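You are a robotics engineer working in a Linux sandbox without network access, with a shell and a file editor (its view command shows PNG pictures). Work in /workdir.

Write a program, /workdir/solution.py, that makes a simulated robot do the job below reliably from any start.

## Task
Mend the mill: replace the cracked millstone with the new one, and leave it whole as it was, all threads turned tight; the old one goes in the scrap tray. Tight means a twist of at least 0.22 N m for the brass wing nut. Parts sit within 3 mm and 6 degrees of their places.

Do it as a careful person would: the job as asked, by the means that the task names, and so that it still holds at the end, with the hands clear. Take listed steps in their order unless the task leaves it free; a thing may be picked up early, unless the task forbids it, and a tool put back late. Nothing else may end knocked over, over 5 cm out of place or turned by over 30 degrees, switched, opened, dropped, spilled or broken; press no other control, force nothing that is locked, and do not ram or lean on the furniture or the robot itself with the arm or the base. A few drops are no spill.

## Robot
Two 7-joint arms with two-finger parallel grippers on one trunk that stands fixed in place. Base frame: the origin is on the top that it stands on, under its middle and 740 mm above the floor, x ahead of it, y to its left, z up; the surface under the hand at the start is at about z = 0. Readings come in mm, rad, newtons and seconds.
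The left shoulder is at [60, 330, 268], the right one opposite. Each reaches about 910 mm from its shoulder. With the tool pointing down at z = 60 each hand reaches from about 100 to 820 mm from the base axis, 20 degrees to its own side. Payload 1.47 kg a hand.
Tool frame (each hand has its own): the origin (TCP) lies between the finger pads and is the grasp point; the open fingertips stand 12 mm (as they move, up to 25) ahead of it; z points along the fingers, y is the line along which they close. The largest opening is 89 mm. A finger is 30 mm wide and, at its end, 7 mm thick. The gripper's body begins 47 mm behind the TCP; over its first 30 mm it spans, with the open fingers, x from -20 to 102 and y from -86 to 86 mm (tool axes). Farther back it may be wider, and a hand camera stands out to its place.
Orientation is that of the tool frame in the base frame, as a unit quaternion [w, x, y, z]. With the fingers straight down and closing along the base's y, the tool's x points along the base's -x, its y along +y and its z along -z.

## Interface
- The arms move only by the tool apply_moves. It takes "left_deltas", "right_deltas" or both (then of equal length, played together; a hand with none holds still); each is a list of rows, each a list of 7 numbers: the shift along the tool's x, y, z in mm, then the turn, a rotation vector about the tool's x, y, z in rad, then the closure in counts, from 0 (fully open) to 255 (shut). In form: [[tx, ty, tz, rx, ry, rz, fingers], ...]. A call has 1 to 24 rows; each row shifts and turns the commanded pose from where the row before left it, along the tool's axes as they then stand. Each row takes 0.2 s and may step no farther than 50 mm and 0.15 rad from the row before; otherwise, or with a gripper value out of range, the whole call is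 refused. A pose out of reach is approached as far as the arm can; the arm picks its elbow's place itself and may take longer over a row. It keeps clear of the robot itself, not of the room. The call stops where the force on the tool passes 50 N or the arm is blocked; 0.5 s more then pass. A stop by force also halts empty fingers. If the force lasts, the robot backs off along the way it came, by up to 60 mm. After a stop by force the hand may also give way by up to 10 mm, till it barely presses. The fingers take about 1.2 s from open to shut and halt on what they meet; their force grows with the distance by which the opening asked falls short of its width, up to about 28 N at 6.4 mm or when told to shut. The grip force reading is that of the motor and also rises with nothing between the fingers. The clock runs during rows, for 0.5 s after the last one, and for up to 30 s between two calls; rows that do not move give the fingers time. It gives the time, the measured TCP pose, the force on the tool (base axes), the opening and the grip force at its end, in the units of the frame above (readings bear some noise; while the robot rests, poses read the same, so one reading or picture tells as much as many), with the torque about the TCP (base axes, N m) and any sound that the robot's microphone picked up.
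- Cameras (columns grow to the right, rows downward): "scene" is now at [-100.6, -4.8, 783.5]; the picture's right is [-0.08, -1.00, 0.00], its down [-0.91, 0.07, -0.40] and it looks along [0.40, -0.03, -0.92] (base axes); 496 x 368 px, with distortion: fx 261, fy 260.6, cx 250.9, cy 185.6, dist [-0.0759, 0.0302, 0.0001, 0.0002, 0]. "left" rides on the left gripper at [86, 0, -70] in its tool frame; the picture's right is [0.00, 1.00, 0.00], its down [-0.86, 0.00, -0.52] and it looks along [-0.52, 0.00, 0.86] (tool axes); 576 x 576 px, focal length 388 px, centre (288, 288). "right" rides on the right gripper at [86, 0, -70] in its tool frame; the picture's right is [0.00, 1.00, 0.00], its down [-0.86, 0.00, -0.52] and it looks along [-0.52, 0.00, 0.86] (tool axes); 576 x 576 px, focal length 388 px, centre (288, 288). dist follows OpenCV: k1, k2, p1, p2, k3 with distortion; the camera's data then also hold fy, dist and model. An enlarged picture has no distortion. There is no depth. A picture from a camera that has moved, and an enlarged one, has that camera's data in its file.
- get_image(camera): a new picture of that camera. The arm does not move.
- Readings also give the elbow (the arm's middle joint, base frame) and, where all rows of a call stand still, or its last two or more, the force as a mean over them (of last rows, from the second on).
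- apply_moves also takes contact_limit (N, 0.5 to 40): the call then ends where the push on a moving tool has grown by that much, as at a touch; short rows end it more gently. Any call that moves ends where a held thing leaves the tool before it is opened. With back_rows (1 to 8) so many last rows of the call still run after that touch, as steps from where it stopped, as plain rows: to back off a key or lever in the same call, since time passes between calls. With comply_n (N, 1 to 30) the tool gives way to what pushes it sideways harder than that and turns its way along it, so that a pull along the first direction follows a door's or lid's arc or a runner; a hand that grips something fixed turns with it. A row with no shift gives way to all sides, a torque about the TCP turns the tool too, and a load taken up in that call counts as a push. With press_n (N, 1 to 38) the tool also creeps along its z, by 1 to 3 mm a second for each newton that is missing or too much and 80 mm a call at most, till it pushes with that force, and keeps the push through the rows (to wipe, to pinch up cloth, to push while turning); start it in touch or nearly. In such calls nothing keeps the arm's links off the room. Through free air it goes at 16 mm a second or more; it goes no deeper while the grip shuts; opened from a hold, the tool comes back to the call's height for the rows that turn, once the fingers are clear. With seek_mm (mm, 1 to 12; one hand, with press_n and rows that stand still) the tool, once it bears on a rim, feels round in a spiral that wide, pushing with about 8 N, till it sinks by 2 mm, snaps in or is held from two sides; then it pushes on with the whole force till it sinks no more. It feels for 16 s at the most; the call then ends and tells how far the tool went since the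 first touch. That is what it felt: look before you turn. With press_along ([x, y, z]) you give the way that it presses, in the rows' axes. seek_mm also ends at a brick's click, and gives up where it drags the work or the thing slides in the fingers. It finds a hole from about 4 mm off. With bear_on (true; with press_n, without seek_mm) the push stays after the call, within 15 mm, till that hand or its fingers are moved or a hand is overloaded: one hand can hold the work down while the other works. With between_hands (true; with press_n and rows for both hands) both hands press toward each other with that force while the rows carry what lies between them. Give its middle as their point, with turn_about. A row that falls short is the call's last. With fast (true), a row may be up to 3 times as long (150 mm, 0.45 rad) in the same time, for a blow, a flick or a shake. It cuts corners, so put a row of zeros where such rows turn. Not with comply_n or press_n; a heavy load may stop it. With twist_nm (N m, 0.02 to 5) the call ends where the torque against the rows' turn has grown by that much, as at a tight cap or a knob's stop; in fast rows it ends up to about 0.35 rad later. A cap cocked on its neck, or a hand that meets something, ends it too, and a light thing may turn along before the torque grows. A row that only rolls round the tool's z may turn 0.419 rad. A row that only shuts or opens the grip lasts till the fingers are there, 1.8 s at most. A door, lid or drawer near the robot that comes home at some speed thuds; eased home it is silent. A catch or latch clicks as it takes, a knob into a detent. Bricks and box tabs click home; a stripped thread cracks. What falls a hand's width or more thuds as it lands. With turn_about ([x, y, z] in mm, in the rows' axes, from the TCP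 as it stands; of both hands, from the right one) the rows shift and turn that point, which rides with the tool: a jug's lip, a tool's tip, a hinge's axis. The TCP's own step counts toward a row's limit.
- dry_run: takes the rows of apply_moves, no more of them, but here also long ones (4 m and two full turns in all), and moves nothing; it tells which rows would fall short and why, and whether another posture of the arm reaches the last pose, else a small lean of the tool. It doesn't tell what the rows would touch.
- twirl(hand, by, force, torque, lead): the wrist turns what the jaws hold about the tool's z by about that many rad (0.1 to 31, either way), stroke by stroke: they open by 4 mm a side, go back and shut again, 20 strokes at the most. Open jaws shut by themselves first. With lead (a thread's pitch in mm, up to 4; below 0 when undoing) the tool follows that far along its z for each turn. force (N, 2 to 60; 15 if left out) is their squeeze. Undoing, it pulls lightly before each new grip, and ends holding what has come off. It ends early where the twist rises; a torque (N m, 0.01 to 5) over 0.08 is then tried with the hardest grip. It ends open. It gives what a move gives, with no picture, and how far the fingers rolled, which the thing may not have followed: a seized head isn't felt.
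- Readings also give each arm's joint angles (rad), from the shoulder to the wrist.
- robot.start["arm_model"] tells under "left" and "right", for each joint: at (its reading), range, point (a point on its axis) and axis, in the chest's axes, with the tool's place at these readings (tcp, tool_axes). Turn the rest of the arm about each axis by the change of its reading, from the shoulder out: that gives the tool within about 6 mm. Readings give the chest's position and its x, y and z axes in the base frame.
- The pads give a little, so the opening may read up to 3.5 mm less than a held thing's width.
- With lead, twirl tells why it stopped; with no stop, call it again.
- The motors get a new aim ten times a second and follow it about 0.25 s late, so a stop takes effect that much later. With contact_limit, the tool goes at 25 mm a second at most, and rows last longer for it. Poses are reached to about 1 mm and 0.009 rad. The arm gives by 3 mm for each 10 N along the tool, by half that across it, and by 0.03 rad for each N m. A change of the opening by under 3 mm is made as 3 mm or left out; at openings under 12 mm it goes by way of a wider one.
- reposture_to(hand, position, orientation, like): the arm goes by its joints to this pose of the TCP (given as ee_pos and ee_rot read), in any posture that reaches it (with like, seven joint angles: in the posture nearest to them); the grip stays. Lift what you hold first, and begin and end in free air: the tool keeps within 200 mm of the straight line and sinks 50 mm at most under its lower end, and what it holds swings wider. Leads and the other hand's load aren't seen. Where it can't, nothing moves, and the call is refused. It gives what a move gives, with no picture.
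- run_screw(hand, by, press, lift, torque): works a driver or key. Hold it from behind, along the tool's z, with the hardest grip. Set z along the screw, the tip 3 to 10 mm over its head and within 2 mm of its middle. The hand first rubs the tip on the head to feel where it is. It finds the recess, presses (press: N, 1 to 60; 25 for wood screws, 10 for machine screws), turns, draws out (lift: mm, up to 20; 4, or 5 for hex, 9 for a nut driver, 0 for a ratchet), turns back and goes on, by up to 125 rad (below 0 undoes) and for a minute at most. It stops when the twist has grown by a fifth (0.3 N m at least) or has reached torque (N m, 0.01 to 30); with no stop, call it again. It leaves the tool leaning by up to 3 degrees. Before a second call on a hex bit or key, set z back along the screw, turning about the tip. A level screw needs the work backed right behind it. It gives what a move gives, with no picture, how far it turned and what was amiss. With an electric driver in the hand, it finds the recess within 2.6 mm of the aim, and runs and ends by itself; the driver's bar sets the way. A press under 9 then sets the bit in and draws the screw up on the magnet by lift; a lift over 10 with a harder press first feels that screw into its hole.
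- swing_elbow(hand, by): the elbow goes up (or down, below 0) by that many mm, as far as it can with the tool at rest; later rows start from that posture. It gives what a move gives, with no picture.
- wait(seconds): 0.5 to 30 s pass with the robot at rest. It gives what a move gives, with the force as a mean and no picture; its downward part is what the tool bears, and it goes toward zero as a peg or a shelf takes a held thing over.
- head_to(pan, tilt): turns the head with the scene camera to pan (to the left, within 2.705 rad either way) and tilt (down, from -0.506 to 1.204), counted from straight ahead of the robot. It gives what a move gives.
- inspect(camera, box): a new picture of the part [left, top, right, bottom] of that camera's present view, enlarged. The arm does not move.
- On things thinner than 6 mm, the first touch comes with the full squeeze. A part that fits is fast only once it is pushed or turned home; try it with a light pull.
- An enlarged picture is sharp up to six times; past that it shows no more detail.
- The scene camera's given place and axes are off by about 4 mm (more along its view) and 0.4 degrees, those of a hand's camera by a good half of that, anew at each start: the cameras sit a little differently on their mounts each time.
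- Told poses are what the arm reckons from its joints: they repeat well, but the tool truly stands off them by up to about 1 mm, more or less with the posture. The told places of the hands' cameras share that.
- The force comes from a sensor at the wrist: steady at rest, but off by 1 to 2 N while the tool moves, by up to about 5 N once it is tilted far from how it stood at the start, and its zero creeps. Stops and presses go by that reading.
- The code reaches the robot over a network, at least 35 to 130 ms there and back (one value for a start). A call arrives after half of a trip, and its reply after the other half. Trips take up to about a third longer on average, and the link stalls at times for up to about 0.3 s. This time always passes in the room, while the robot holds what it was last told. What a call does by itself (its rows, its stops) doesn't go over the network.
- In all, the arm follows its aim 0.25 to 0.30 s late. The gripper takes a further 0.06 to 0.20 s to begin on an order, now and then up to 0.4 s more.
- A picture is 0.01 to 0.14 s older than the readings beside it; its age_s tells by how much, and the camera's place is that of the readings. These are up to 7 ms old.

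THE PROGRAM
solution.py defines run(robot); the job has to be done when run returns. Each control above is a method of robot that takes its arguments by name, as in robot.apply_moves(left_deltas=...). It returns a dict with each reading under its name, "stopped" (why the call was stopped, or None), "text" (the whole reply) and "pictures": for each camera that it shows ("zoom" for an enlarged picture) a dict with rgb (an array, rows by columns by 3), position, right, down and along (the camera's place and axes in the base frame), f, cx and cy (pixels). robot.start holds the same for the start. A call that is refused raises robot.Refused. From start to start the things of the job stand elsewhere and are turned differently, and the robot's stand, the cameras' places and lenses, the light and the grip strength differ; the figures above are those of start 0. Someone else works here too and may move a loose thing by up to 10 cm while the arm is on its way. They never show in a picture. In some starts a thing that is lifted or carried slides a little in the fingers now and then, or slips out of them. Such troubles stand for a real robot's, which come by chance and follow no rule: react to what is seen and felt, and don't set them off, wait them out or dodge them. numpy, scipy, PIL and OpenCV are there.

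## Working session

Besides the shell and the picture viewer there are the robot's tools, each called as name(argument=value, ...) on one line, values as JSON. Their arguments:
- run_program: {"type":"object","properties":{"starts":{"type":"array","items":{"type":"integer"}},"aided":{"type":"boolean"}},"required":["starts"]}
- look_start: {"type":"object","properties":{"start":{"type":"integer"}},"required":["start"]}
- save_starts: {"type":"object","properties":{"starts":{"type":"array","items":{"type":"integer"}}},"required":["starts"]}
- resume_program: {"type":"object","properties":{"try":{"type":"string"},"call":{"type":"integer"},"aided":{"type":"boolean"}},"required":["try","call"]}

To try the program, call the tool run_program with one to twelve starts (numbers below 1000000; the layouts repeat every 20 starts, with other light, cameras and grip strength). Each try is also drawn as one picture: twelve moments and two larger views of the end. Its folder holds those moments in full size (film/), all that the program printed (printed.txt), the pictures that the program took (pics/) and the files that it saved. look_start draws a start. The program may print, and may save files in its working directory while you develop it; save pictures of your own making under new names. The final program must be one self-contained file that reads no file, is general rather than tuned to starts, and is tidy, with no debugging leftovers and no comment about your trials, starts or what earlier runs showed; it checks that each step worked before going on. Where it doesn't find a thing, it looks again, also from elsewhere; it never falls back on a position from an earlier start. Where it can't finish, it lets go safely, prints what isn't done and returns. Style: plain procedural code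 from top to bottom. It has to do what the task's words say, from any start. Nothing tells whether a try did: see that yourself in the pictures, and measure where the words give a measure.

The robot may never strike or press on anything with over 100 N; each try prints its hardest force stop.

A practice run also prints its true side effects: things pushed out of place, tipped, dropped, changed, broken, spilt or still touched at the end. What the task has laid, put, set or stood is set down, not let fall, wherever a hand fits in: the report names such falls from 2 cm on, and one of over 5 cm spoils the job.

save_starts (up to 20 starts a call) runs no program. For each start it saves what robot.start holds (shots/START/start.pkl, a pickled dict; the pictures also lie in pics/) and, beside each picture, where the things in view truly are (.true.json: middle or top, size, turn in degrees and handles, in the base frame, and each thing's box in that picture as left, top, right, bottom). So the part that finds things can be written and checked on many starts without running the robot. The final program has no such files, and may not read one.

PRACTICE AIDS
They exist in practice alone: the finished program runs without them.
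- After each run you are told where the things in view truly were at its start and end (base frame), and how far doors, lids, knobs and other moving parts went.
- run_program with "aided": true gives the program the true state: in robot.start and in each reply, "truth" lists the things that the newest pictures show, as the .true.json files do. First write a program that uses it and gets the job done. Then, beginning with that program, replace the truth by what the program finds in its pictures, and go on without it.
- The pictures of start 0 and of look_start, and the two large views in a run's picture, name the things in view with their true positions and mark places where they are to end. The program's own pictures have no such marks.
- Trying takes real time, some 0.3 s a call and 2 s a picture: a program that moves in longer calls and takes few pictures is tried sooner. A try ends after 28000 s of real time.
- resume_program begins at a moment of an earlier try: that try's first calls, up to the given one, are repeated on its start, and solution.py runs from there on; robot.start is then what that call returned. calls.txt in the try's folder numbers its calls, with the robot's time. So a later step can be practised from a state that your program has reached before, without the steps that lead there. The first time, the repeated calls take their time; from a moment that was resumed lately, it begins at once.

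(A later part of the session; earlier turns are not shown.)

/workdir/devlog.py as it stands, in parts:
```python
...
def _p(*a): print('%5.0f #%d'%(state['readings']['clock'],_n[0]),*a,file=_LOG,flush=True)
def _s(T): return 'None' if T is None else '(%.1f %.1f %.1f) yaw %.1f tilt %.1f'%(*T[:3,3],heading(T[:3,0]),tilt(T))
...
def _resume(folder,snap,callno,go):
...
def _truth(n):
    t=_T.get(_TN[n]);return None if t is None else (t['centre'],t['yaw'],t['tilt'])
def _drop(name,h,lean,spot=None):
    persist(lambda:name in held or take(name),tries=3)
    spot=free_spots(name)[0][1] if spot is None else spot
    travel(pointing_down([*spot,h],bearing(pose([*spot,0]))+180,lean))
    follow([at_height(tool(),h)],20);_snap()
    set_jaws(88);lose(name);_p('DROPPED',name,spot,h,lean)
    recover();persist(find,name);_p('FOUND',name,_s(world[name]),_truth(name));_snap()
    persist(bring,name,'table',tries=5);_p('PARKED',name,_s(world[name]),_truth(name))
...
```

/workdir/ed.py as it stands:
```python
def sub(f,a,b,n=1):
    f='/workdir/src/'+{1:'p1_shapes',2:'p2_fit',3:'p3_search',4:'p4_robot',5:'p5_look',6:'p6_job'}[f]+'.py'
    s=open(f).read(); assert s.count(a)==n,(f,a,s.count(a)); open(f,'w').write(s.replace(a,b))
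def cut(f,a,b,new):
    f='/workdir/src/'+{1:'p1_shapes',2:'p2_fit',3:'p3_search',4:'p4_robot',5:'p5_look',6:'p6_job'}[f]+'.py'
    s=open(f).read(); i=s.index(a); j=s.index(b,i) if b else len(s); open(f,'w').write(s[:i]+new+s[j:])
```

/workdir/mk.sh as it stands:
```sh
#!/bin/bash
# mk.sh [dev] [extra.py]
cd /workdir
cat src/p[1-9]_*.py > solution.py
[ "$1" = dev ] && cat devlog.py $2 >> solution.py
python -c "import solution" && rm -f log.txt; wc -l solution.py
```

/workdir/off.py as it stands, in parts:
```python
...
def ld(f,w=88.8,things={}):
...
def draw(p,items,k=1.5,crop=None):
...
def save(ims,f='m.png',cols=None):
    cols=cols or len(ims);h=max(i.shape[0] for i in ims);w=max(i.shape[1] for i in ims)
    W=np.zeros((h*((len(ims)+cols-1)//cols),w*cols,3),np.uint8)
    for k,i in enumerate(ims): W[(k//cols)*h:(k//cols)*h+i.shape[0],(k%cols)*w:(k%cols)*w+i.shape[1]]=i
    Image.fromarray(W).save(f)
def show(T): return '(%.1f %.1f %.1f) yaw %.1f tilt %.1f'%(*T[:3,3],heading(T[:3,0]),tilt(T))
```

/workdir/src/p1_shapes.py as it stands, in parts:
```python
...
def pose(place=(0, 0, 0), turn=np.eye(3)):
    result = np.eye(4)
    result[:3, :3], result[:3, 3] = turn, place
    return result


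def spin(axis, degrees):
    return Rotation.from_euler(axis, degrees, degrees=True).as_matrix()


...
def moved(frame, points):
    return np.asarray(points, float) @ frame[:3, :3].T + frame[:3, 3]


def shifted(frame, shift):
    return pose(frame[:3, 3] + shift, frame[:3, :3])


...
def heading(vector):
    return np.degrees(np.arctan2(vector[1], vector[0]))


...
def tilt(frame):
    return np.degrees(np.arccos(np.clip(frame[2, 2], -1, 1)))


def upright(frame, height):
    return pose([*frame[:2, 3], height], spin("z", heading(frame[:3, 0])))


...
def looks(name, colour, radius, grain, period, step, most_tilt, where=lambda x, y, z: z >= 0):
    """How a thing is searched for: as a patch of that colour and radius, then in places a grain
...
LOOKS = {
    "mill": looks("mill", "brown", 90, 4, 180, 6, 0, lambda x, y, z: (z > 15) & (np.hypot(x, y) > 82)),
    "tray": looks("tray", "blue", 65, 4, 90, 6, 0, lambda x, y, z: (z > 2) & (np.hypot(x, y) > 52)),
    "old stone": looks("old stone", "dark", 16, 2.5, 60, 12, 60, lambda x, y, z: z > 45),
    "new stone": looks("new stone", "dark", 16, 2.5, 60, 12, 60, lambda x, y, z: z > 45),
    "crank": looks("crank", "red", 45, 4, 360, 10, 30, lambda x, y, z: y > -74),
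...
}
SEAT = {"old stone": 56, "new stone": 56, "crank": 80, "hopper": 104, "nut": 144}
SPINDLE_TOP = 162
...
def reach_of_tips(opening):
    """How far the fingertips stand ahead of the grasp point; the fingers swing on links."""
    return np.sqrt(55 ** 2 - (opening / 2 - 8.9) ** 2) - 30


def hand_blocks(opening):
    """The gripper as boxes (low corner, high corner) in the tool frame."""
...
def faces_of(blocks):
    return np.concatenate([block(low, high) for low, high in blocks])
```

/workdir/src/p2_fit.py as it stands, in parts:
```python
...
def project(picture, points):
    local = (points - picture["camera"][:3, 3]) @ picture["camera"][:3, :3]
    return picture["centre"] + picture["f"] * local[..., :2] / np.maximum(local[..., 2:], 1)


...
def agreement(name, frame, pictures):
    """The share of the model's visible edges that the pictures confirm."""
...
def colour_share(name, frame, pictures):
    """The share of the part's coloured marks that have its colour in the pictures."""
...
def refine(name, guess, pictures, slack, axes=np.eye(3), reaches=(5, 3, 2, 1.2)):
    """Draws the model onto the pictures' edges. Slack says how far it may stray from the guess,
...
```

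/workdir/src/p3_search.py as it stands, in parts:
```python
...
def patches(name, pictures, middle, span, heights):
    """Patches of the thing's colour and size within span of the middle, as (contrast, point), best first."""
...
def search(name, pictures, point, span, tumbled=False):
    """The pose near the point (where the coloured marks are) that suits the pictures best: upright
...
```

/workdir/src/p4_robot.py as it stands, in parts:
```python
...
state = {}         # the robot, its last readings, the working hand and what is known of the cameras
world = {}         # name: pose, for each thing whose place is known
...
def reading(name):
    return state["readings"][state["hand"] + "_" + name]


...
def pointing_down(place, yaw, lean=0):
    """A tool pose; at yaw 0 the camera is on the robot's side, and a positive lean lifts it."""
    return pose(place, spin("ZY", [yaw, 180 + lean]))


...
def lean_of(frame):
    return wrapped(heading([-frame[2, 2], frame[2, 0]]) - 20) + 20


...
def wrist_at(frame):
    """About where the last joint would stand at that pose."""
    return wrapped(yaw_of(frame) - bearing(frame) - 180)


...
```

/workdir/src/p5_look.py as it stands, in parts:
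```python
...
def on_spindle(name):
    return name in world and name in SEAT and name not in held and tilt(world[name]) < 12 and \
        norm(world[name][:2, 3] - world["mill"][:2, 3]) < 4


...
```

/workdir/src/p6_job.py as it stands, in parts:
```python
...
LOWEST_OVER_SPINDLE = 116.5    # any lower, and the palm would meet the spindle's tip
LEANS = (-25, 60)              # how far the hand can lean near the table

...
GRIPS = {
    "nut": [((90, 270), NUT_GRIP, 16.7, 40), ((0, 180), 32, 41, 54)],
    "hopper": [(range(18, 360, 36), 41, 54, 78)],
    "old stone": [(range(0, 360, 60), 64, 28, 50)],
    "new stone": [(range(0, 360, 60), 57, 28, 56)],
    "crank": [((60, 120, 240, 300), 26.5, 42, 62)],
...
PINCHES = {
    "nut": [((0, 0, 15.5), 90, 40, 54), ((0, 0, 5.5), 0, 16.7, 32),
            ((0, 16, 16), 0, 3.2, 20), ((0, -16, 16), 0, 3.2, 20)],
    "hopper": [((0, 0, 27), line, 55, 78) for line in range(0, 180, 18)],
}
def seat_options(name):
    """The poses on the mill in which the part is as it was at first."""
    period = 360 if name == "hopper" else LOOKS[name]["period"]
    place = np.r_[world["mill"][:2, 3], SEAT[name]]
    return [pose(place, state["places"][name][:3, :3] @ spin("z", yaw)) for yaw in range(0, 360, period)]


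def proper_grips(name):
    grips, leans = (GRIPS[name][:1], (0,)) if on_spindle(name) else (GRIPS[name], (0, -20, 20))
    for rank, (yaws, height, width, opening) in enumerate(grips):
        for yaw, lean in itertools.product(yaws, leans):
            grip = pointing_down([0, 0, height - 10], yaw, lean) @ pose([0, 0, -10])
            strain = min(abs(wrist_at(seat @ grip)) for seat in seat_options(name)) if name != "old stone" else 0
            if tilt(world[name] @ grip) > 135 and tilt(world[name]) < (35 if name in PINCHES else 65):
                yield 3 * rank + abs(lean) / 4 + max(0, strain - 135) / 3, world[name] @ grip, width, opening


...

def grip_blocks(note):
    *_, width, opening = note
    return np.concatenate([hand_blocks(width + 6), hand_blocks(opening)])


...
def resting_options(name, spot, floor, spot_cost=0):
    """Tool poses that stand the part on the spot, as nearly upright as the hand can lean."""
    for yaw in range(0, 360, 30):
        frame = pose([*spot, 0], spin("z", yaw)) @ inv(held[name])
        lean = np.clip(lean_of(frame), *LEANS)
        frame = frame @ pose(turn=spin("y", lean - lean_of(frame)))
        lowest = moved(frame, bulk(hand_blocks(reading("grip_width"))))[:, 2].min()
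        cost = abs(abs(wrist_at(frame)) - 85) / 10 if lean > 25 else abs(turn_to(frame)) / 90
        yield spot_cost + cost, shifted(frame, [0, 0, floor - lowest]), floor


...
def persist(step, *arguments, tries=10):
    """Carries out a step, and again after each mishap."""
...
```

```bash
cd /workdir; cat runs/017_start*/log.txt runs/018*/log.txt | grep "conv" | awk '{n=$4; if(n=="old"||n=="new"){n=n"_"$5}; for(i=1;i<=NF;i++) if($i=="a") printf "%s %s\n", n, $(i+1)}' | sort | awk '{a[$1]=a[$1]" "$2} END{for(k in a) print k":"a[k]}'
cat > e3.py <<'E'
from ed import *
sub(6,'LEANS = (-25, 60) ','LEANS = (-25, 65) ')
cut(6,'def proper_grips','def grip_blocks','''def off_table(frame, width):
    """The tool pose, raised if need be so that the fingertips only just bear on the table."""
    return shifted(frame, [0, 0, max(0, -1.5 - moved(frame, faces_of(hand_blocks(width)))[..., 2].min())])


def proper_grips(name):
    grips, leans = (GRIPS[name][:1], (0,)) if on_spindle(name) else (GRIPS[name], (0, -20, 20))
    for rank, (yaws, height, width, opening) in enumerate(grips):
        for yaw, lean in itertools.product(yaws, leans):
            grip = pointing_down([0, 0, height - 10], yaw, lean) @ pose([0, 0, -10])
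            strain = min(abs(wrist_at(seat @ grip)) for seat in seat_options(name)) if name != "old stone" else 0
            frame = off_table(world[name] @ grip, width)
            if tilt(frame) > 130 and norm(frame - world[name] @ grip) < 5:
                yield 3 * rank + abs(lean) / 4 + max(0, strain - 135) / 3, frame, width, opening


def makeshift_grips(name):
    """Grips on a fallen part, the best being those from which the hand can lean it back to upright."""
    for point, line, width, opening in PINCHES[name]:
        for side, lean, share, depth in itertools.product((0, 180), (-24, 0, 24), (0, 0.5, 1), (10, 5)):
            across = world[name][:3, :3] @ spin("z", line + side)[:, 0]
            slope = np.degrees(np.arcsin(across[2]))
            frame = pose(moved(world[name], point), spin("ZXY", [heading(across) - 90, share * slope, 180 + lean]))
            frame = off_table(frame @ pose([lean / 3, 0, depth - reach_of_tips(width)]), width)
            contacts = moved(inv(frame), moved(world[name], point) + np.outer([-0.5, 0.5], across) * width)
            bite, askew = reach_of_tips(width) - contacts[:, 2].max(), abs(slope) * (1 - share)
            needed = lean_of(inv(world[name]) @ frame)
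            short = abs(needed - np.clip(needed, *LEANS))
            cost = 12 + short / 4 + (abs(lean) + abs(needed)) / 60 + askew / 3 + abs(slope) / 10 + 3 * (width < 6)
            if bite > 1 and askew < 22 and tilt(frame) > 140:
                yield cost + 5 / bite, frame, width, opening


def grip_options(name):
    """Each grip's cost and tool pose, and a note: its pose on the part, whether it is makeshift,
    the part's width and the opening."""
    for makeshift, grips in ((False, proper_grips), (True, makeshift_grips)):
        if not makeshift or name in PINCHES and not on_spindle(name):
            for cost, frame, width, opening in grips(name):
                yield cost, frame, (inv(world[name]) @ frame, makeshift, width, opening)


''')
sub(6,'/ 10 if lean > 25 else','/ 10 if state["makeshift"] else')
E
python e3.py
cat > x_r.py <<'E'
def _go():
    state['closure']['left']=255;state['makeshift']=True
    persist(bring,'nut','table',tries=6);_p('PARKED',_s(world['nut']),_truth('nut'),reading('joint angles'))
    _drop('hopper',70,62)
    _drop('nut',60,60)
    _drop('hopper',200,50)
_resume('019_start3',250,250,_go)
E
```

```text
new_stone: 0.36 0.54 0.61 0.64 0.64 0.65 0.65 0.66 0.66 0.68 0.69 0.69 0.69 0.70 0.70 0.70 0.70 0.71 0.73 0.76 0.76 0.79
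nut: 0.03 0.14 0.59 0.59 0.60 0.61 0.61 0.62 0.63 0.63 0.63 0.63 0.63 0.63 0.63 0.63 0.64 0.64 0.64 0.64 0.65 0.65 0.65 0.66 0.66 0.66 0.66 0.66 0.67 0.67 0.67 0.67 0.67 0.67 0.67 0.67 0.67 0.67 0.67 0.68 0.68 0.68 0.68 0.68 0.69 0.69 0.69 0.69 0.69 0.69 0.70 0.70 0.71 0.71 0.71 0.71 0.72 0.72 0.72 0.72 0.72 0.72 0.73 0.73 0.73 0.73 0.73 0.75 0.75 0.75
hopper: 0.08 0.66 0.68 0.70 0.70 0.72 0.73 0.73 0.73 0.73 0.74 0.74 0.74 0.74 0.74 0.74 0.75 0.75 0.75 0.75 0.76 0.76 0.76 0.76 0.76 0.76 0.76 0.77 0.77 0.77 0.78 0.78 0.78 0.78 0.79 0.79 0.79 0.79 0.79 0.80 0.80 0.80
old_stone: 0.48 0.48 0.55 0.55 0.67 0.67 0.70 0.71 0.71 0.74 0.79 0.80 0.83 0.83
crank: 0.46 0.46 0.50 0.50 0.52 0.53 0.53 0.53 0.53 0.54 0.57 0.57 0.58 0.61 0.61 0.62 0.62 0.62 0.62 0.66 0.67 0.70 0.70 0.74
tray: 0.35 0.35 0.35 0.37 0.37 0.39 0.41 0.41 0.43 0.43 0.45 0.61
mill: 0.34 0.35 0.50 0.55
```

```bash
cd /workdir; cat > e4.py <<'E'
from ed import *
sub(1,'SEAT = {','''LEAST_BELIEF = {"mill": 0.3, "tray": 0.3, "old stone": 0.33, "new stone": 0.33, "crank": 0.33, "hopper": 0.42, "nut": 0.42}
SEAT = {''')
sub(5,'> 0.33','> LEAST_BELIEF[name]')
E
python e4.py; ./mk.sh dev x_r.py
```

```text
1494 solution.py
```

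resume_program(try="runs/019_start3", call=250, aided=true)

```text
start 3: the program ran to its end; ended at 823 s after 284 calls; force stops 0; side effects: none; picture: runs/022_start3/film.png
truly, at the start (base frame, mm): new millstone middle [435.0, -110.0, 24.0], turned -159.0 degrees; mill crank middle [330.0, 55.0, 109.0], turned -90.0 degrees; mill hopper middle [330.0, 60.0, 124.0], turned -90.0 degrees; brass wing nut middle [330.0, 60.0, 155.0], turned -90.0 degrees; cracked millstone middle [330.0, 60.0, 80.0], turned -90.0 degrees; scrap tray top [300.0, 270.0, 4.0], turned -90.0 degrees; scrap tray middle [300.0, 270.0, 11.0], turned -90.0 degrees; corn mill leaflet middle [637.0, -221.0, 133.0], turned -91.0 degrees
truly, at the end (base frame, mm): new millstone middle [435.0, -110.0, 24.0], turned -159.0 degrees; mill crank middle [330.0, 55.0, 109.0], turned -90.0 degrees; mill hopper middle [451.0, 241.0, 20.0], turned 75.0 degrees; brass wing nut middle [508.0, 120.0, 12.0], turned 179.0 degrees; cracked millstone middle [330.0, 60.0, 80.0], turned -90.0 degrees; corn mill leaflet middle [645.0, -224.0, 133.0], turned -92.0 degrees; canning jar middle [640.0, -540.0, 63.0], turned -104.0 degrees
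Trying again: the nut slipped out of the fingers.
Trying again: the nut slipped out of the fingers.
Trying again: the nut had fallen and had to be stood up first.
STUCK the hopper is not to be found
real 575
```

```bash
cd /workdir; cut -c1-200 runs/022*/log.txt | grep -v "   at \|feel" | head -150
```

```text
  381 #251    best [444.8 395.3  24.7] yaw -253 wrist_at -83 lean 65 tilt 115 
  381 #252       STOP stopped in row 24 (left hand): the held thing left the tool; the commanded pose is now the measured one
  390 #252    !! follow Mishap the nut slipped out of the fingers tool (477.0 324.5 69.4) yaw -224.4 wr -44 w 24.4 F [0.2, 0.0, 0.5] Tz -0.01 j [ 0.1  0.1 -0.1  2.4  0.   0.6]
  394 #254 RECOVER
  412 #266    conv nut 3 (387.3 327.7 8.4) yaw -127.5 tilt 91.9 a 0.58 k 0.86 True err [ 2.9  1.  -1. ] true yaw 213 tilt 90
  412 #266 EXAMINE nut [399.9 324.2   8.2] True
  412 #267    best [398.7 335.5  27.1] yaw -147 wrist_at 32 lean -24 tilt 156 (True, 40, 54)
  419 #269    conv nut 1 (387.1 327.9 8.0) yaw 51.9 tilt 92.0 a 0.64 k 0.85 True err [ 2.7  1.3 -1.4] true yaw 213 tilt 90
  423 #272    conv nut 1 (387.5 328.5 8.4) yaw 50.0 tilt 91.3 a 0.76 k 0.46 True err [ 3.1  1.9 -0.8] true yaw 213 tilt 90
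  426 #274    closed nut tool (399.0 335.9 28.3) yaw -146.1 wr 19 w 42.0 F [1.0, -0.2, 4.4] Tz -0.05 j [-0.4  0.2  0.2  2.4  0.2  0.9]
  427 #275 TAKEN nut left
  427 #276    best [589.7 280.2  24.7] yaw 90 wrist_at -85 lean 65 tilt 115 
  427 #277       STOP stopped in row 10 (left hand): the held thing left the tool; the commanded pose is now the measured one
  433 #277    !! follow Mishap the nut slipped out of the fingers tool (491.1 308.4 74.9) yaw -206.7 wr -14 w 29.2 F [0.4, 0.2, 0.4] Tz 0.00 j [-0.2  0.3  0.3  2.2 -0.2  0.9]
  437 #279 RECOVER
  452 #291    conv nut 3 (437.5 322.2 13.2) yaw -11.0 tilt 119.4 a 0.65 k 0.87 True err [1.7 0.4 0.6] true yaw 168 tilt 118
  452 #291 EXAMINE nut [433.8 325.3   8.2] True
  452 #292    best [425.9 324.6  27.2] yaw -12 wrist_at 168 lean -24 tilt 156 (True, 40, 54)
  459 #294    conv nut 1 (436.2 322.7 13.1) yaw 169.5 tilt 119.5 a 0.70 k 0.82 True err [0.4 0.8 0.4] true yaw 168 tilt 118
  463 #297    conv nut 1 (435.8 322.7 12.0) yaw 170.0 tilt 119.6 a 0.76 k 0.87 True err [ 0.   0.7 -0.7] true yaw 168 tilt 118
  466 #299    closed nut tool (423.1 319.2 28.2) yaw -11.6 wr 42 w 42.0 F [-6.6, -4.4, 22.1] Tz -0.14 j [-0.1  0.1  0.2  2.6  2.4 -0. ]
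  469 #301 TAKEN nut left
  469 #302    best [615.7 220.   24.5] yaw -269 wrist_at -78 lean 65 tilt 115 
  483 #305    conv nut 1 (611.8 202.7 57.4) yaw 83.3 tilt 32.9 a 0.33 k 0.90 False err [ -1.7  -2.  -12. ] true yaw -89 tilt 29
  483 #305    load nut [-4.   5.9 19.6] 95.2 -5.8
  490 #310    conv nut 1 (616.8 205.7 0.0) yaw 90.8 tilt 0.0 a 0.63 k 0.75 True err [ 1.8  2.7 -0.5] true yaw -89 tilt 0
  490 #310 LETGO nut
  493 #312 RECOVER
  493 #313    best [616.8 205.7  27. ] yaw -179 wrist_at 13 lean 0 tilt 180 (False, 16.7, 40)
  506 #316    conv nut 1 (617.1 203.5 0.0) yaw 90.5 tilt 0.0 a 0.64 k 0.82 True err [ 2.1  0.5 -0.5] true yaw -89 tilt 0
  510 #319    conv nut 1 (616.8 203.5 0.0) yaw 91.4 tilt 0.0 a 0.71 k 0.80 True err [ 1.8  0.5 -0.5] true yaw -89 tilt 0
  512 #321    closed nut tool (616.2 204.1 26.8) yaw -178.7 wr 30 w 16.8 F [0.4, 0.2, 0.3] Tz -0.01 j [-0.2  0.7  0.5  1.8 -0.4  0.8]
  514 #322 TAKEN nut left
  514 #323    best [509.4 120.6  26.8] yaw -180 wrist_at 25 lean -0 tilt 180 
  522 #325    conv nut 1 (509.6 119.8 44.4) yaw 88.2 tilt 2.7 a 0.69 k 0.85 True err [ 1.2  0.1 -0.1] true yaw 269 tilt 0
  522 #325    load nut [ 0.1  0.3 27.4] 2.5 -88.3
  529 #330    conv nut 1 (509.9 120.0 0.0) yaw 89.0 tilt 0.0 a 0.69 k 0.77 True err [ 1.9  0.  -0.5] true yaw 269 tilt 0
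  529 #330 LETGO nut
  529 #330 PARKED (509.9 120.0 0.0) yaw 89.0 tilt 0.0 ([508.0, 120.0, 12.0], 179.0, 0) [-0.192, 0.326, 0.653, 2.11, -0.274, 0.784, 0.63]
  529 #331    best [470.9 238.8  41. ] yaw -198 wrist_at -5 lean 0 tilt 180 (False, 54, 78)
  552 #333    conv hopper 1 (471.0 238.7 0.0) yaw 2.9 tilt 0.0 a 0.73 k 0.93 True err [ 2.  -0.3  0. ] true yaw 134 tilt 0
  556 #336    conv hopper 1 (470.4 238.9 0.0) yaw -3.6 tilt 0.0 a 0.80 k 0.90 True err [ 1.4 -0.1  0. ] true yaw 134 tilt 0
  559 #338    closed hopper tool (470.5 238.8 41.1) yaw -197.6 wr 4 w 55.6 F [0.3, -0.2, 0.3] Tz -0.01 j [-0.4  0.2  0.6  2.4 -0.2  0.5]
  560 #339 TAKEN hopper left
  567 #342 DROPPED hopper [490 220] 70 62
  575 #346 RECOVER
  590 #358    conv hopper 3 (456.4 244.6 -16.1) yaw -0.3 tilt 10.4 a 0.21 k 0.57 False err [  3.2   0.7 -16.5] true yaw 165 tilt 180
  590 #358 EXAMINE hopper [450.  242.5  29.5] False
  605 #367    conv hopper 3 (707.9 447.4 -6.8) yaw -67.1 tilt 91.1 a 0.20 k 0.45 False err [238.8 197.9 -27.2] true yaw 165 tilt 180
  605 #367 EXAMINE hopper [675.  461.2  29.5] False
  625 #380    conv hopper 3 (580.0 -17.5 46.1) yaw 12.8 tilt 100.3 a 0.25 k 0.97 False err [ 132.9 -277.8   22.5] true yaw 165 tilt 180
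  625 #380    conv hopper 3 (663.2 -30.1 77.2) yaw 0.1 tilt 102.3 a 0.29 k 0.88 False err [ 212.5 -251.6   52.9] true yaw 165 tilt 180
  625 #380 EXAMINE hopper [575.   -7.5  29.5] False
  654 #396 CAL right [-0.2 -1.1  0.3] [-0.1  0.  -0.1] (329.3 60.4 0.0) yaw -0.0 tilt 0.0 ['0.72', '0.72', '0.66', '0.74']
  668 #405    conv hopper 3 (706.6 -11.8 7.7) yaw -0.5 tilt 82.6 a 0.21 k 0.99 False err [ 255.  -272.6   -9.7] true yaw 165 tilt 180
  668 #405    conv hopper 3 (717.9 55.9 152.4) yaw 10.5 tilt 68.0 a 0.21 k 0.99 False err [ 285.5 -184.9  139.9] true yaw 165 tilt 180
  668 #405 EXAMINE hopper [700.  -20.   29.5] False
  677 #410    conv hopper 1 (428.9 234.1 0.0) yaw -1.1 tilt 0.0 a 0.21 k 0.64 False err [-22.1  -6.9   0. ] true yaw 165 tilt 180
  677 #411    conv hopper 1 (678.1 437.0 0.0) yaw -1.9 tilt 0.0 a 0.26 k 0.80 False err [227.1 196.    0. ] true yaw 165 tilt 180
  677 #412    conv hopper 1 (642.5 572.0 0.0) yaw -1.9 tilt 0.0 a 0.26 k 0.64 False err [191.5 331.    0. ] true yaw 165 tilt 180
  677 #413    conv hopper 1 (545.5 -262.2 0.0) yaw 1.8 tilt 0.0 a 0.19 k 0.95 False err [  94.5 -503.2    0. ] true yaw 165 tilt 180
  679 #415    mill (332.2 59.4 0.0) yaw 0.1 tilt 0.0
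  692 #424    conv hopper 3 (698.5 636.6 147.8) yaw -118.5 tilt 159.6 a 0.23 k 0.65 False err [241.7 391.9 109. ] true yaw 165 tilt 180
  692 #424    conv hopper 3 (603.4 639.6 167.9) yaw 76.6 tilt 89.6 a 0.20 k 0.36 False err [172.1 394.8 148. ] true yaw 165 tilt 180
  692 #424 EXAMINE hopper [643.7 592.5  29.5] False
  699 #426    mill (329.3 60.4 0.0) yaw -0.0 tilt 0.0
  712 #435    conv hopper 3 (560.0 -309.6 10.3) yaw -16.9 tilt 94.1 a 0.28 k 0.81 False err [ 114.3 -531.4  -11.2] true yaw 165 tilt 180
  712 #435    conv hopper 3 (573.0 -237.0 101.8) yaw -150.8 tilt 93.7 a 0.35 k 0.99 False err [ 142.  -478.5   80.5] true yaw 165 tilt 180
  712 #435 EXAMINE hopper [ 537.5 -263.8   29.5] False
  736 #475    conv hopper 3 (572.0 -167.9 136.3) yaw -129.5 tilt 105.3 a 0.26 k 0.84 False err [ 139.8 -404.5  111. ] true yaw 165 tilt 180
  736 #475    conv hopper 3 (574.5 -6.0 124.3) yaw 95.4 tilt 111.9 a 0.36 k 0.59 False err [ 139.1 -257.1   96.8] true yaw 165 tilt 180
  736 #475 EXAMINE hopper [ 562.5 -120.    29.5] False
  749 #484    conv hopper 3 (672.6 -172.3 166.6) yaw 145.4 tilt 130.5 a 0.31 k 0.89 False err [ 207.1 -408.7  133.6] true yaw 165 tilt 180
  749 #484    conv hopper 3 (588.8 -211.6 144.4) yaw -132.2 tilt 117.0 a 0.34 k 0.80 False err [ 155.1 -448.4  115.3] true yaw 165 tilt 180
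  749 #484 EXAMINE hopper [ 593.7 -126.3   29.5] False
  770 #496    conv hopper 3 (602.7 -403.4 185.5) yaw -119.7 tilt 104.8 a 0.30 k 0.90 False err [ 170.5 -640.1  160.4] true yaw 165 tilt 180
  770 #496    conv hopper 3 (574.0 -401.6 70.0) yaw 120.2 tilt 102.2 a 0.29 k 0.86 False err [ 142.2 -646.    45.8] true yaw 165 tilt 180
  770 #496 EXAMINE hopper [ 600.  -363.8   29.5] False
  783 #505    conv hopper 3 (642.9 -376.1 180.3) yaw 173.5 tilt 120.0 a 0.29 k 0.99 False err [ 209.2 -618.1  150.3] true yaw 165 tilt 180
  783 #505    conv hopper 3 (610.3 -252.3 31.6) yaw 33.6 tilt 81.8 a 0.36 k 0.79 False err [ 139.9 -489.1   14.5] true yaw 165 tilt 180
  783 #505 EXAMINE hopper [ 650.  -295.    29.5] False
  791 #510    conv hopper 1 (430.6 233.2 0.0) yaw -1.0 tilt 0.0 a 0.16 k 0.72 False err [-20.4  -7.8   0. ] true yaw 165 tilt 180
  791 #511    conv hopper 1 (679.7 422.1 0.0) yaw -2.5 tilt 0.0 a 0.27 k 0.75 False err [228.7 181.1   0. ] true yaw 165 tilt 180
  791 #512    conv hopper 1 (553.7 -263.7 0.0) yaw 3.3 tilt 0.0 a 0.19 k 0.97 False err [ 102.7 -504.7    0. ] true yaw 165 tilt 180
  791 #513    conv hopper 1 (575.5 333.6 0.0) yaw -0.2 tilt 0.0 a 0.04 k 0.98 False err [124.5  92.6   0. ] true yaw 165 tilt 180
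  793 #515    mill (332.2 59.4 0.0) yaw 0.1 tilt 0.0
  807 #524 EXAMINE hopper [593.7 336.2  29.5] False
  823 #534    conv hopper 3 (630.2 -144.9 163.6) yaw -153.6 tilt 145.0 a 0.30 k 0.95 False err [ 167.7 -386.3  127.2] true yaw 165 tilt 180
  823 #534    conv hopper 3 (515.2 -160.1 165.7) yaw 134.4 tilt 115.5 a 0.19 k 0.52 False err [  81.7 -405.4  137.1] true yaw 165 tilt 180
  823 #534 EXAMINE hopper [ 543.7 -157.5   29.5] False
```

```bash
cd /workdir; ls runs/022_start3/pics | grep png | tr '\n' ' '; sed -n '340,360p' runs/022_start3/calls.txt | tr '\n' ';'; awk '$1>=654 && $1<=830' runs/022_start3/log.txt | grep "   at " | cut -c1-170 | head -40
```

```text
299_left.png 303_left.png 306_left.png 309_left.png 312_left.png 315_left.png 326_left.png 329_left.png 332_left.png 336_left.png 339_left.png 342_left.png 351_left.png 356_left.png 363_left.png 366_left.png 372_left.png 377_left.png 381_left.png 384_left.png 398_left.png 401_left.png 404_left.png 407_left.png 410_left.png 413_left.png 416_left.png 421_left.png 424_left.png 427_left.png 430_left.png 437_right.png 441_right.png 444_right.png 447_right.png 450_right.png 453_right.png 456_right.png 460_zoom.png 461_zoom.png 462_zoom.png 463_zoom.png 464_zoom.png 470_left.png 473_left.png 476_left.png 481_right.png 484_right.png 487_right.png 519_right.png 522_right.png 525_right.png 528_right.png 531_right.png 534_right.png 537_right.png 540_right.png 544_right.png 547_right.png 550_right.png 553_right.png 556_right.png 559_right.png 563_zoom.png 564_zoom.png 565_zoom.png 566_zoom.png 567_zoom.png 572_left.png 576_left.png 579_left.png 583_left.png 586_left.png 589_left.png 340 564.1 s apply_moves;341 565.3 s apply_moves;342 566.9 s apply_moves;343 567.9 s apply_moves;344 569.9 s apply_moves;345 572.3 s apply_moves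;346 575.0 s reposture_to;347 575.1 s dry_run;348 579.1 s apply_moves;349 579.1 s get_image;350 579.3 s dry_run;351 581.9 s apply_moves;352 582.0 s get_image;353 582.1 s dry_run;354 586.1 s apply_moves;355 586.2 s get_image;356 586.3 s dry_run;357 590.3 s apply_moves;358 590.4 s get_image;359 592.0 s dry_run;360 596.2 s apply_moves;  654 #395    at [-0.3  0.  -0.4] tool (331.9 59.4 229.6) yaw 5.0 wr 127 w 88.8 F [0.3, -0.2, 0.5] Tz 0.00 j [-0.3  0.1  1.3  2.  -0.1  1.1]
  659 #398    at [-0.3 -0.7 -0.3] tool (599.0 -20.7 306.7) yaw -50.3 wr 88 w 88.8 F [0.1, -0.3, 0.1] Tz 0.00 j [ 0.1  0.7  0.8  1.  -0.5  1.6]
  664 #401    at [ 0.3 -0.4  0.4] tool (599.6 -20.4 307.4) yaw -149.9 wr -8 w 88.8 F [-0.2, -0.3, 0.0] Tz -0.01 j [ 0.2  0.6  0.5  1.  -0.3  1.6]
  668 #404    at [ 0.3 -0.2  0.7] tool (599.6 -20.2 307.7) yaw -250.4 wr -103 w 88.8 F [0.0, -0.4, 0.2] Tz 0.00 j [ 0.4  0.6  0.2  1.  -0.1  1.5]
  676 #407    at [ 0.8 -0.3  0. ] tool (380.8 -339.9 420.0) yaw -181.7 wr -2 w 88.8 F [0.2, -0.2, 0.1] Tz -0.01 j [ 0.1 -0.5 -0.1  1.9 -0.   1.7]
  679 #415    at [ 0.4  0.9 -0.1] tool (380.4 -338.7 419.9) yaw -181.7 wr -2 w 88.8 F [0.0, -0.3, 0.0] Tz 0.00 j [ 0.1 -0.5 -0.1  1.9 -0.   1.7]
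  684 #417    at [-0.9 -1.  -0.8] tool (601.3 578.4 169.2) yaw -55.3 wr 77 w 87.2 F [0.2, 0.0, 0.1] Tz -0.02 j [-2.8 -0.8  2.1  1.5  0.7  1.3]
  688 #420    at [ 0.6 -0.5  0.6] tool (602.8 578.9 170.6) yaw -155.2 wr -19 w 87.2 F [0.4, 0.0, 0.1] Tz 0.00 j [-2.9 -0.7  2.2  1.5  0.6  1.2]
  692 #423    at [0.4 0.1 1.1] tool (602.6 579.5 171.1) yaw -255.3 wr -120 w 87.2 F [0.5, 0.0, 0.1] Tz -0.02 j [-2.9 -0.7  2.2  1.5  0.6  1.2]
  699 #426    at [-0.3  0.  -0.5] tool (379.7 459.4 419.5) yaw -158.1 wr -32 w 87.2 F [0.4, 0.1, -0.2] Tz -0.01 j [-1.7 -0.7  0.8  1.8  0.5  1.8]
  703 #428    at [-0.1 -0.6  0.2] tool (537.4 -264.4 201.1) yaw 87.9 wr -101 w 88.8 F [-0.3, -0.4, -0.1] Tz 0.00 j [-0.1  0.1  0.2  2.  -0.   1. ]
  708 #431    at [ 0.5 -1.2  0.2] tool (538.0 -265.0 206.3) yaw -172.0 wr -1 w 88.8 F [-0.1, -0.2, 0.2] Tz -0.01 j [-0.1  0.1  0.2  2.  -0.   1. ]
  712 #434    at [-0.6  0.8 -0.5] tool (536.9 -263.0 169.5) yaw -72.2 wr 98 w 88.8 F [-0.2, -0.4, 0.1] Tz 0.00 j [-0.1  0.1  0.3  2.1 -0.   0.9]
  722 #465    at [ 0.6 -0.9  1. ] tool (410.6 11.1 331.0) yaw -135.7 wr -1 w 88.8 F [-0.2, -0.3, 0.3] Tz -0.01 j [ 0.2  0.   0.6  1.7 -0.   1.4]
  727 #468    at [ 0.3 -0.1  0. ] tool (562.8 -120.1 181.0) yaw -257.2 wr -104 w 88.8 F [-0.1, -0.3, 0.3] Tz 0.00 j [ 0.1  0.3  0.3  1.8 -0.1  1. ]
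  731 #471    at [ 0.3  0.3 -0.2] tool (562.8 -119.7 180.8) yaw -157.4 wr -8 w 88.8 F [-0.2, 0.0, 0.4] Tz 0.01 j [-0.1  0.3  0.5  1.8 -0.2  1.1]
  736 #474    at [ 0.8 -0.3 -0.3] tool (563.3 -120.3 180.7) yaw -57.4 wr 87 w 88.8 F [0.0, -0.1, 0.3] Tz 0.00 j [-0.3  0.4  0.8  1.8 -0.3  1.1]
  740 #477    at [-0.5  0.2  0.4] tool (593.2 -126.1 181.4) yaw -59.2 wr 87 w 89.2 F [-1.1, 0.4, 2.3] Tz 0.04 j [-0.3  0.5  0.8  1.7 -0.4  1.1]
  745 #480    at [-0.1  0.3  0.7] tool (593.6 -126.0 181.7) yaw -159.0 wr -7 w 88.8 F [-0.4, -0.2, 0.5] Tz -0.01 j [-0.   0.4  0.5  1.7 -0.2  1.1]
  749 #483    at [-0.3  0.4  0.4] tool (593.4 -125.9 181.2) yaw -259.1 wr -103 w 88.8 F [-0.2, -0.2, 0.5] Tz -0.01 j [ 0.2  0.4  0.2  1.7 -0.1  1.1]
  756 #486    at [-0.1  1.1 -1.3] tool (599.2 13.1 328.7) yaw -147.6 wr -6 w 88.8 F [-0.2, -0.4, 0.6] Tz 0.00 j [ 0.4  0.8  0.5  0.7 -0.3  1.7]
  761 #489    at [ 0.3 -1.   0.5] tool (599.6 -364.8 283.8) yaw 76.4 wr -101 w 88.8 F [-0.1, 0.0, 0.4] Tz -0.01 j [-0.1  0.2  0.1  1.6 -0.   1.3]
  766 #492    at [ 0.2  0.4 -1.1] tool (599.5 -363.4 251.8) yaw -183.4 wr -2 w 88.8 F [0.0, -0.3, 0.5] Tz 0.00 j [-0.2  0.2  0.2  1.7 -0.   1.2]
  770 #495    at [-0.3  1.1 -0.1] tool (599.0 -362.7 268.9) yaw -83.7 wr 96 w 88.8 F [-0.2, -0.4, 0.7] Tz 0.00 j [-0.4  0.2  0.4  1.6 -0.1  1.3]
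  774 #498    at [ 0.5 -0.5  0.6] tool (599.8 -295.5 283.9) yaw -76.4 wr 96 w 88.8 F [0.0, -0.1, 0.4] Tz -0.01 j [-0.4  0.2  0.5  1.6 -0.1  1.3]
  779 #501    at [ 0.4 -0.7 -0.3] tool (599.7 -295.7 252.6) yaw -176.3 wr -3 w 88.8 F [-0.1, -0.1, 0.3] Tz 0.00 j [-0.2  0.2  0.3  1.7 -0.1  1.2]
  783 #504    at [-0.1  0.1  0.3] tool (599.2 -294.9 269.3) yaw 83.8 wr -101 w 88.8 F [-0.4, -0.3, 0.4] Tz 0.00 j [-0.   0.2  0.1  1.7 -0.   1.3]
  790 #507    at [ 0.1 -0.4 -0.3] tool (380.1 -340.0 419.7) yaw -181.9 wr -0 w 88.8 F [0.0, -0.3, 0.3] Tz 0.00 j [-0.  -0.5  0.   1.9  0.   1.7]
  793 #515    at [ 0.1 -0.4 -0.3] tool (380.1 -340.0 419.7) yaw -181.4 wr 1 w 88.8 F [-0.1, -0.1, 0.2] Tz -0.01 j [-0.  -0.5  0.   1.9  0.   1.7]
  798 #517    at [1.1 2.1 0.5] tool (594.8 338.3 170.5) yaw 80.7 wr -120 w 87.2 F [0.4, 0.0, 0.3] Tz -0.01 j [-2.2 -0.5  2.   1.9  0.5  1.1]
  803 #520    at [ 0.2  0.3 -0.6] tool (593.9 336.5 169.4) yaw -179.3 wr -30 w 87.2 F [0.2, -0.1, 0.3] Tz -0.01 j [-2.1 -0.8  1.8  1.8  0.8  1.3]
  807 #523    at [-0.1 -0.2 -0.1] tool (593.6 336.0 169.9) yaw -79.4 wr 63 w 87.2 F [0.3, 0.1, 0.3] Tz 0.00 j [-2.  -1.   1.6  1.8  1.   1.4]
  814 #527    at [ 1.2  0.  -0.4] tool (544.9 -157.5 169.6) yaw -124.9 wr 81 w 87.2 F [0.7, 0.0, 0.3] Tz -0.01 j [-1.9 -1.2  1.9  0.8  1.1  1.6]
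  819 #530    at [ 0.1 -0.4  0.1] tool (543.8 -157.9 170.1) yaw -225.6 wr -18 w 87.2 F [0.4, 0.0, 0.4] Tz 0.00 j [-1.9 -1.1  2.   0.8  1.   1.6]
  823 #533    at [0.1 0.  0.9] tool (543.8 -157.5 170.9) yaw 35.0 wr -116 w 87.2 F [0.4, 0.0, 0.4] Tz -0.01 j [-2.  -1.1  2.1  0.9  0.8  1.5]
```

```bash
cd /workdir; cat > t12.py <<'E'
from off import *
ims=[]
for n in ['421_left','450_right','453_right','481_right','522_right','531_right','470_left','572_left']:
    p=ld('runs/022_start3/pics/'+n)
    im=p['rgb'].copy();im[p['wood']]=im[p['wood']]*0.5+np.array([0,127,0])
    ims.append(cv2.resize(im,(330,330)))
for n in ['398_left','401_left','404_left','407_left']:
    p=ld('runs/022_start3/pics/'+n)
    u,v=project(p,np.array([451,241,20.]))
    ims.append(cv2.resize(cv2.getRectSubPix(p['rgb'],(150,150),(float(u),float(v))),(330,330),interpolation=cv2.INTER_CUBIC))
save(ims,cols=4)
E
python t12.py
```

```text
(no output)
```

View /workdir/m.png

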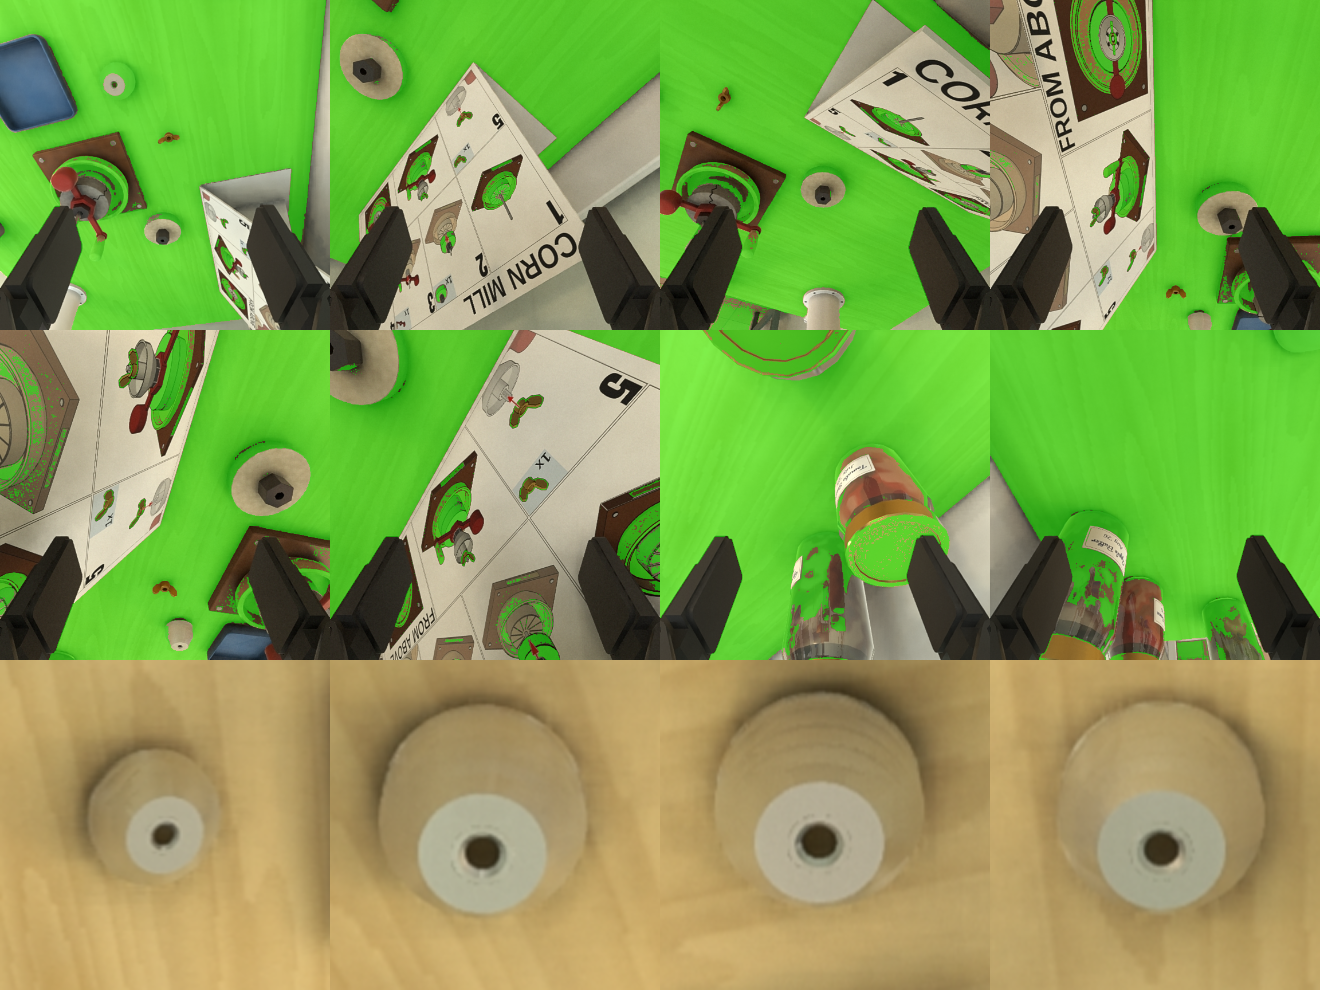

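```bash
cd /workdir; cat > t13.py <<'E'
from off import *
P=[ld('runs/022_start3/pics/%d_left'%n) for n in (401,404,407)]
T=pose([451,241,40],spin('x',180))
F=refine('hopper',T,P,[3,3,3,5,5,0]);print(show(F),agreement('hopper',F,P),colour_share('hopper',F,P))
for w in (lambda x,y,z:(z>20)&(np.hypot(x,y)<27),lambda x,y,z:(np.hypot(x,y)<17)&((z<.5)|(z>30))|(z>20)&(np.hypot(x,y)<27),lambda x,y,z:np.hypot(x,y)<16.5):
  LOOKS['hopper']=looks("hopper", "grey", 25, 2, 1, 13, 180,w);print(LOOKS['hopper']['marks'].mean(0))
  for c,pt in patches('hopper',P,np.array([450,242,29.]),90,np.arange(5,175,5))[:2]:
    for sp in (16,24):
      t=time.time();f=search('hopper',P,pt,sp,True);print(c,pt,sp,show(f),agreement('hopper',f,P),colour_share('hopper',f,P),time.time()-t)
save([draw(p,{'hopper':F},3,(T[:3,3]-[0,0,20],200)) for p in P])
E
python t13.py
```

```text
(453.3 241.3 38.8) yaw -0.0 tilt 179.6 0.4131448594465977 0.5359116022099447
[-1.32 -2.42 29.5 ]
0.3515783101320267 [453.75 239.5   30.  ] 16 (453.3 241.3 38.7) yaw -54.9 tilt 179.8 0.4118188972264131 0.48066298342541436 1.410979986190796
0.3515783101320267 [453.75 239.5   30.  ] 24 (453.3 241.2 38.8) yaw -65.2 tilt 179.5 0.4161371127017174 0.49171270718232046 1.433568000793457
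0.1041637510061264 [366.25 239.5   15.  ] 16 (327.7 233.7 10.9) yaw 177.1 tilt 104.6 0.26300075665588973 0.20994475138121546 1.287651538848877
0.1041637510061264 [366.25 239.5   15.  ] 24 (327.7 233.7 10.9) yaw 177.1 tilt 104.6 0.26300075665588973 0.20994475138121546 1.4415264129638672
[-1.18  2.05 25.46]
0.3515783101320267 [453.75 239.5   30.  ] 16 (453.3 241.3 38.8) yaw 66.3 tilt 179.8 0.4169147206212324 0.4530386740331492 1.2392959594726562
0.3515783101320267 [453.75 239.5   30.  ] 24 (453.3 241.2 38.8) yaw 52.8 tilt 179.7 0.4145804224562245 0.49171270718232046 1.3777012825012207
0.1041637510061264 [366.25 239.5   15.  ] 16 (398.1 251.8 -2.7) yaw 14.0 tilt 68.8 0.294429278543283 0.1712707182320442 1.2442476749420166
0.1041637510061264 [366.25 239.5   15.  ] 24 (398.1 251.8 -2.7) yaw 14.0 tilt 68.8 0.294429278543283 0.1712707182320442 1.4538187980651855
[ 0.67  0.89 17.49]
0.3515783101320267 [453.75 239.5   30.  ] 16 (453.3 241.2 38.8) yaw 174.5 tilt 179.6 0.41465960479110964 0.8342541436464088 1.1828081607818604
0.3515783101320267 [453.75 239.5   30.  ] 24 (453.3 241.2 38.8) yaw 174.5 tilt 179.6 0.41465960479110964 0.8342541436464088 1.2760376930236816
0.1041637510061264 [366.25 239.5   15.  ] 16 (367.0 232.4 7.6) yaw 12.2 tilt 77.7 0.2642841966431666 0.2541436464088398 1.2454111576080322
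0.1041637510061264 [366.25 239.5   15.  ] 24 (367.0 232.4 7.6) yaw 12.2 tilt 77.7 0.2642841966431666 0.2541436464088398 1.5036003589630127
```

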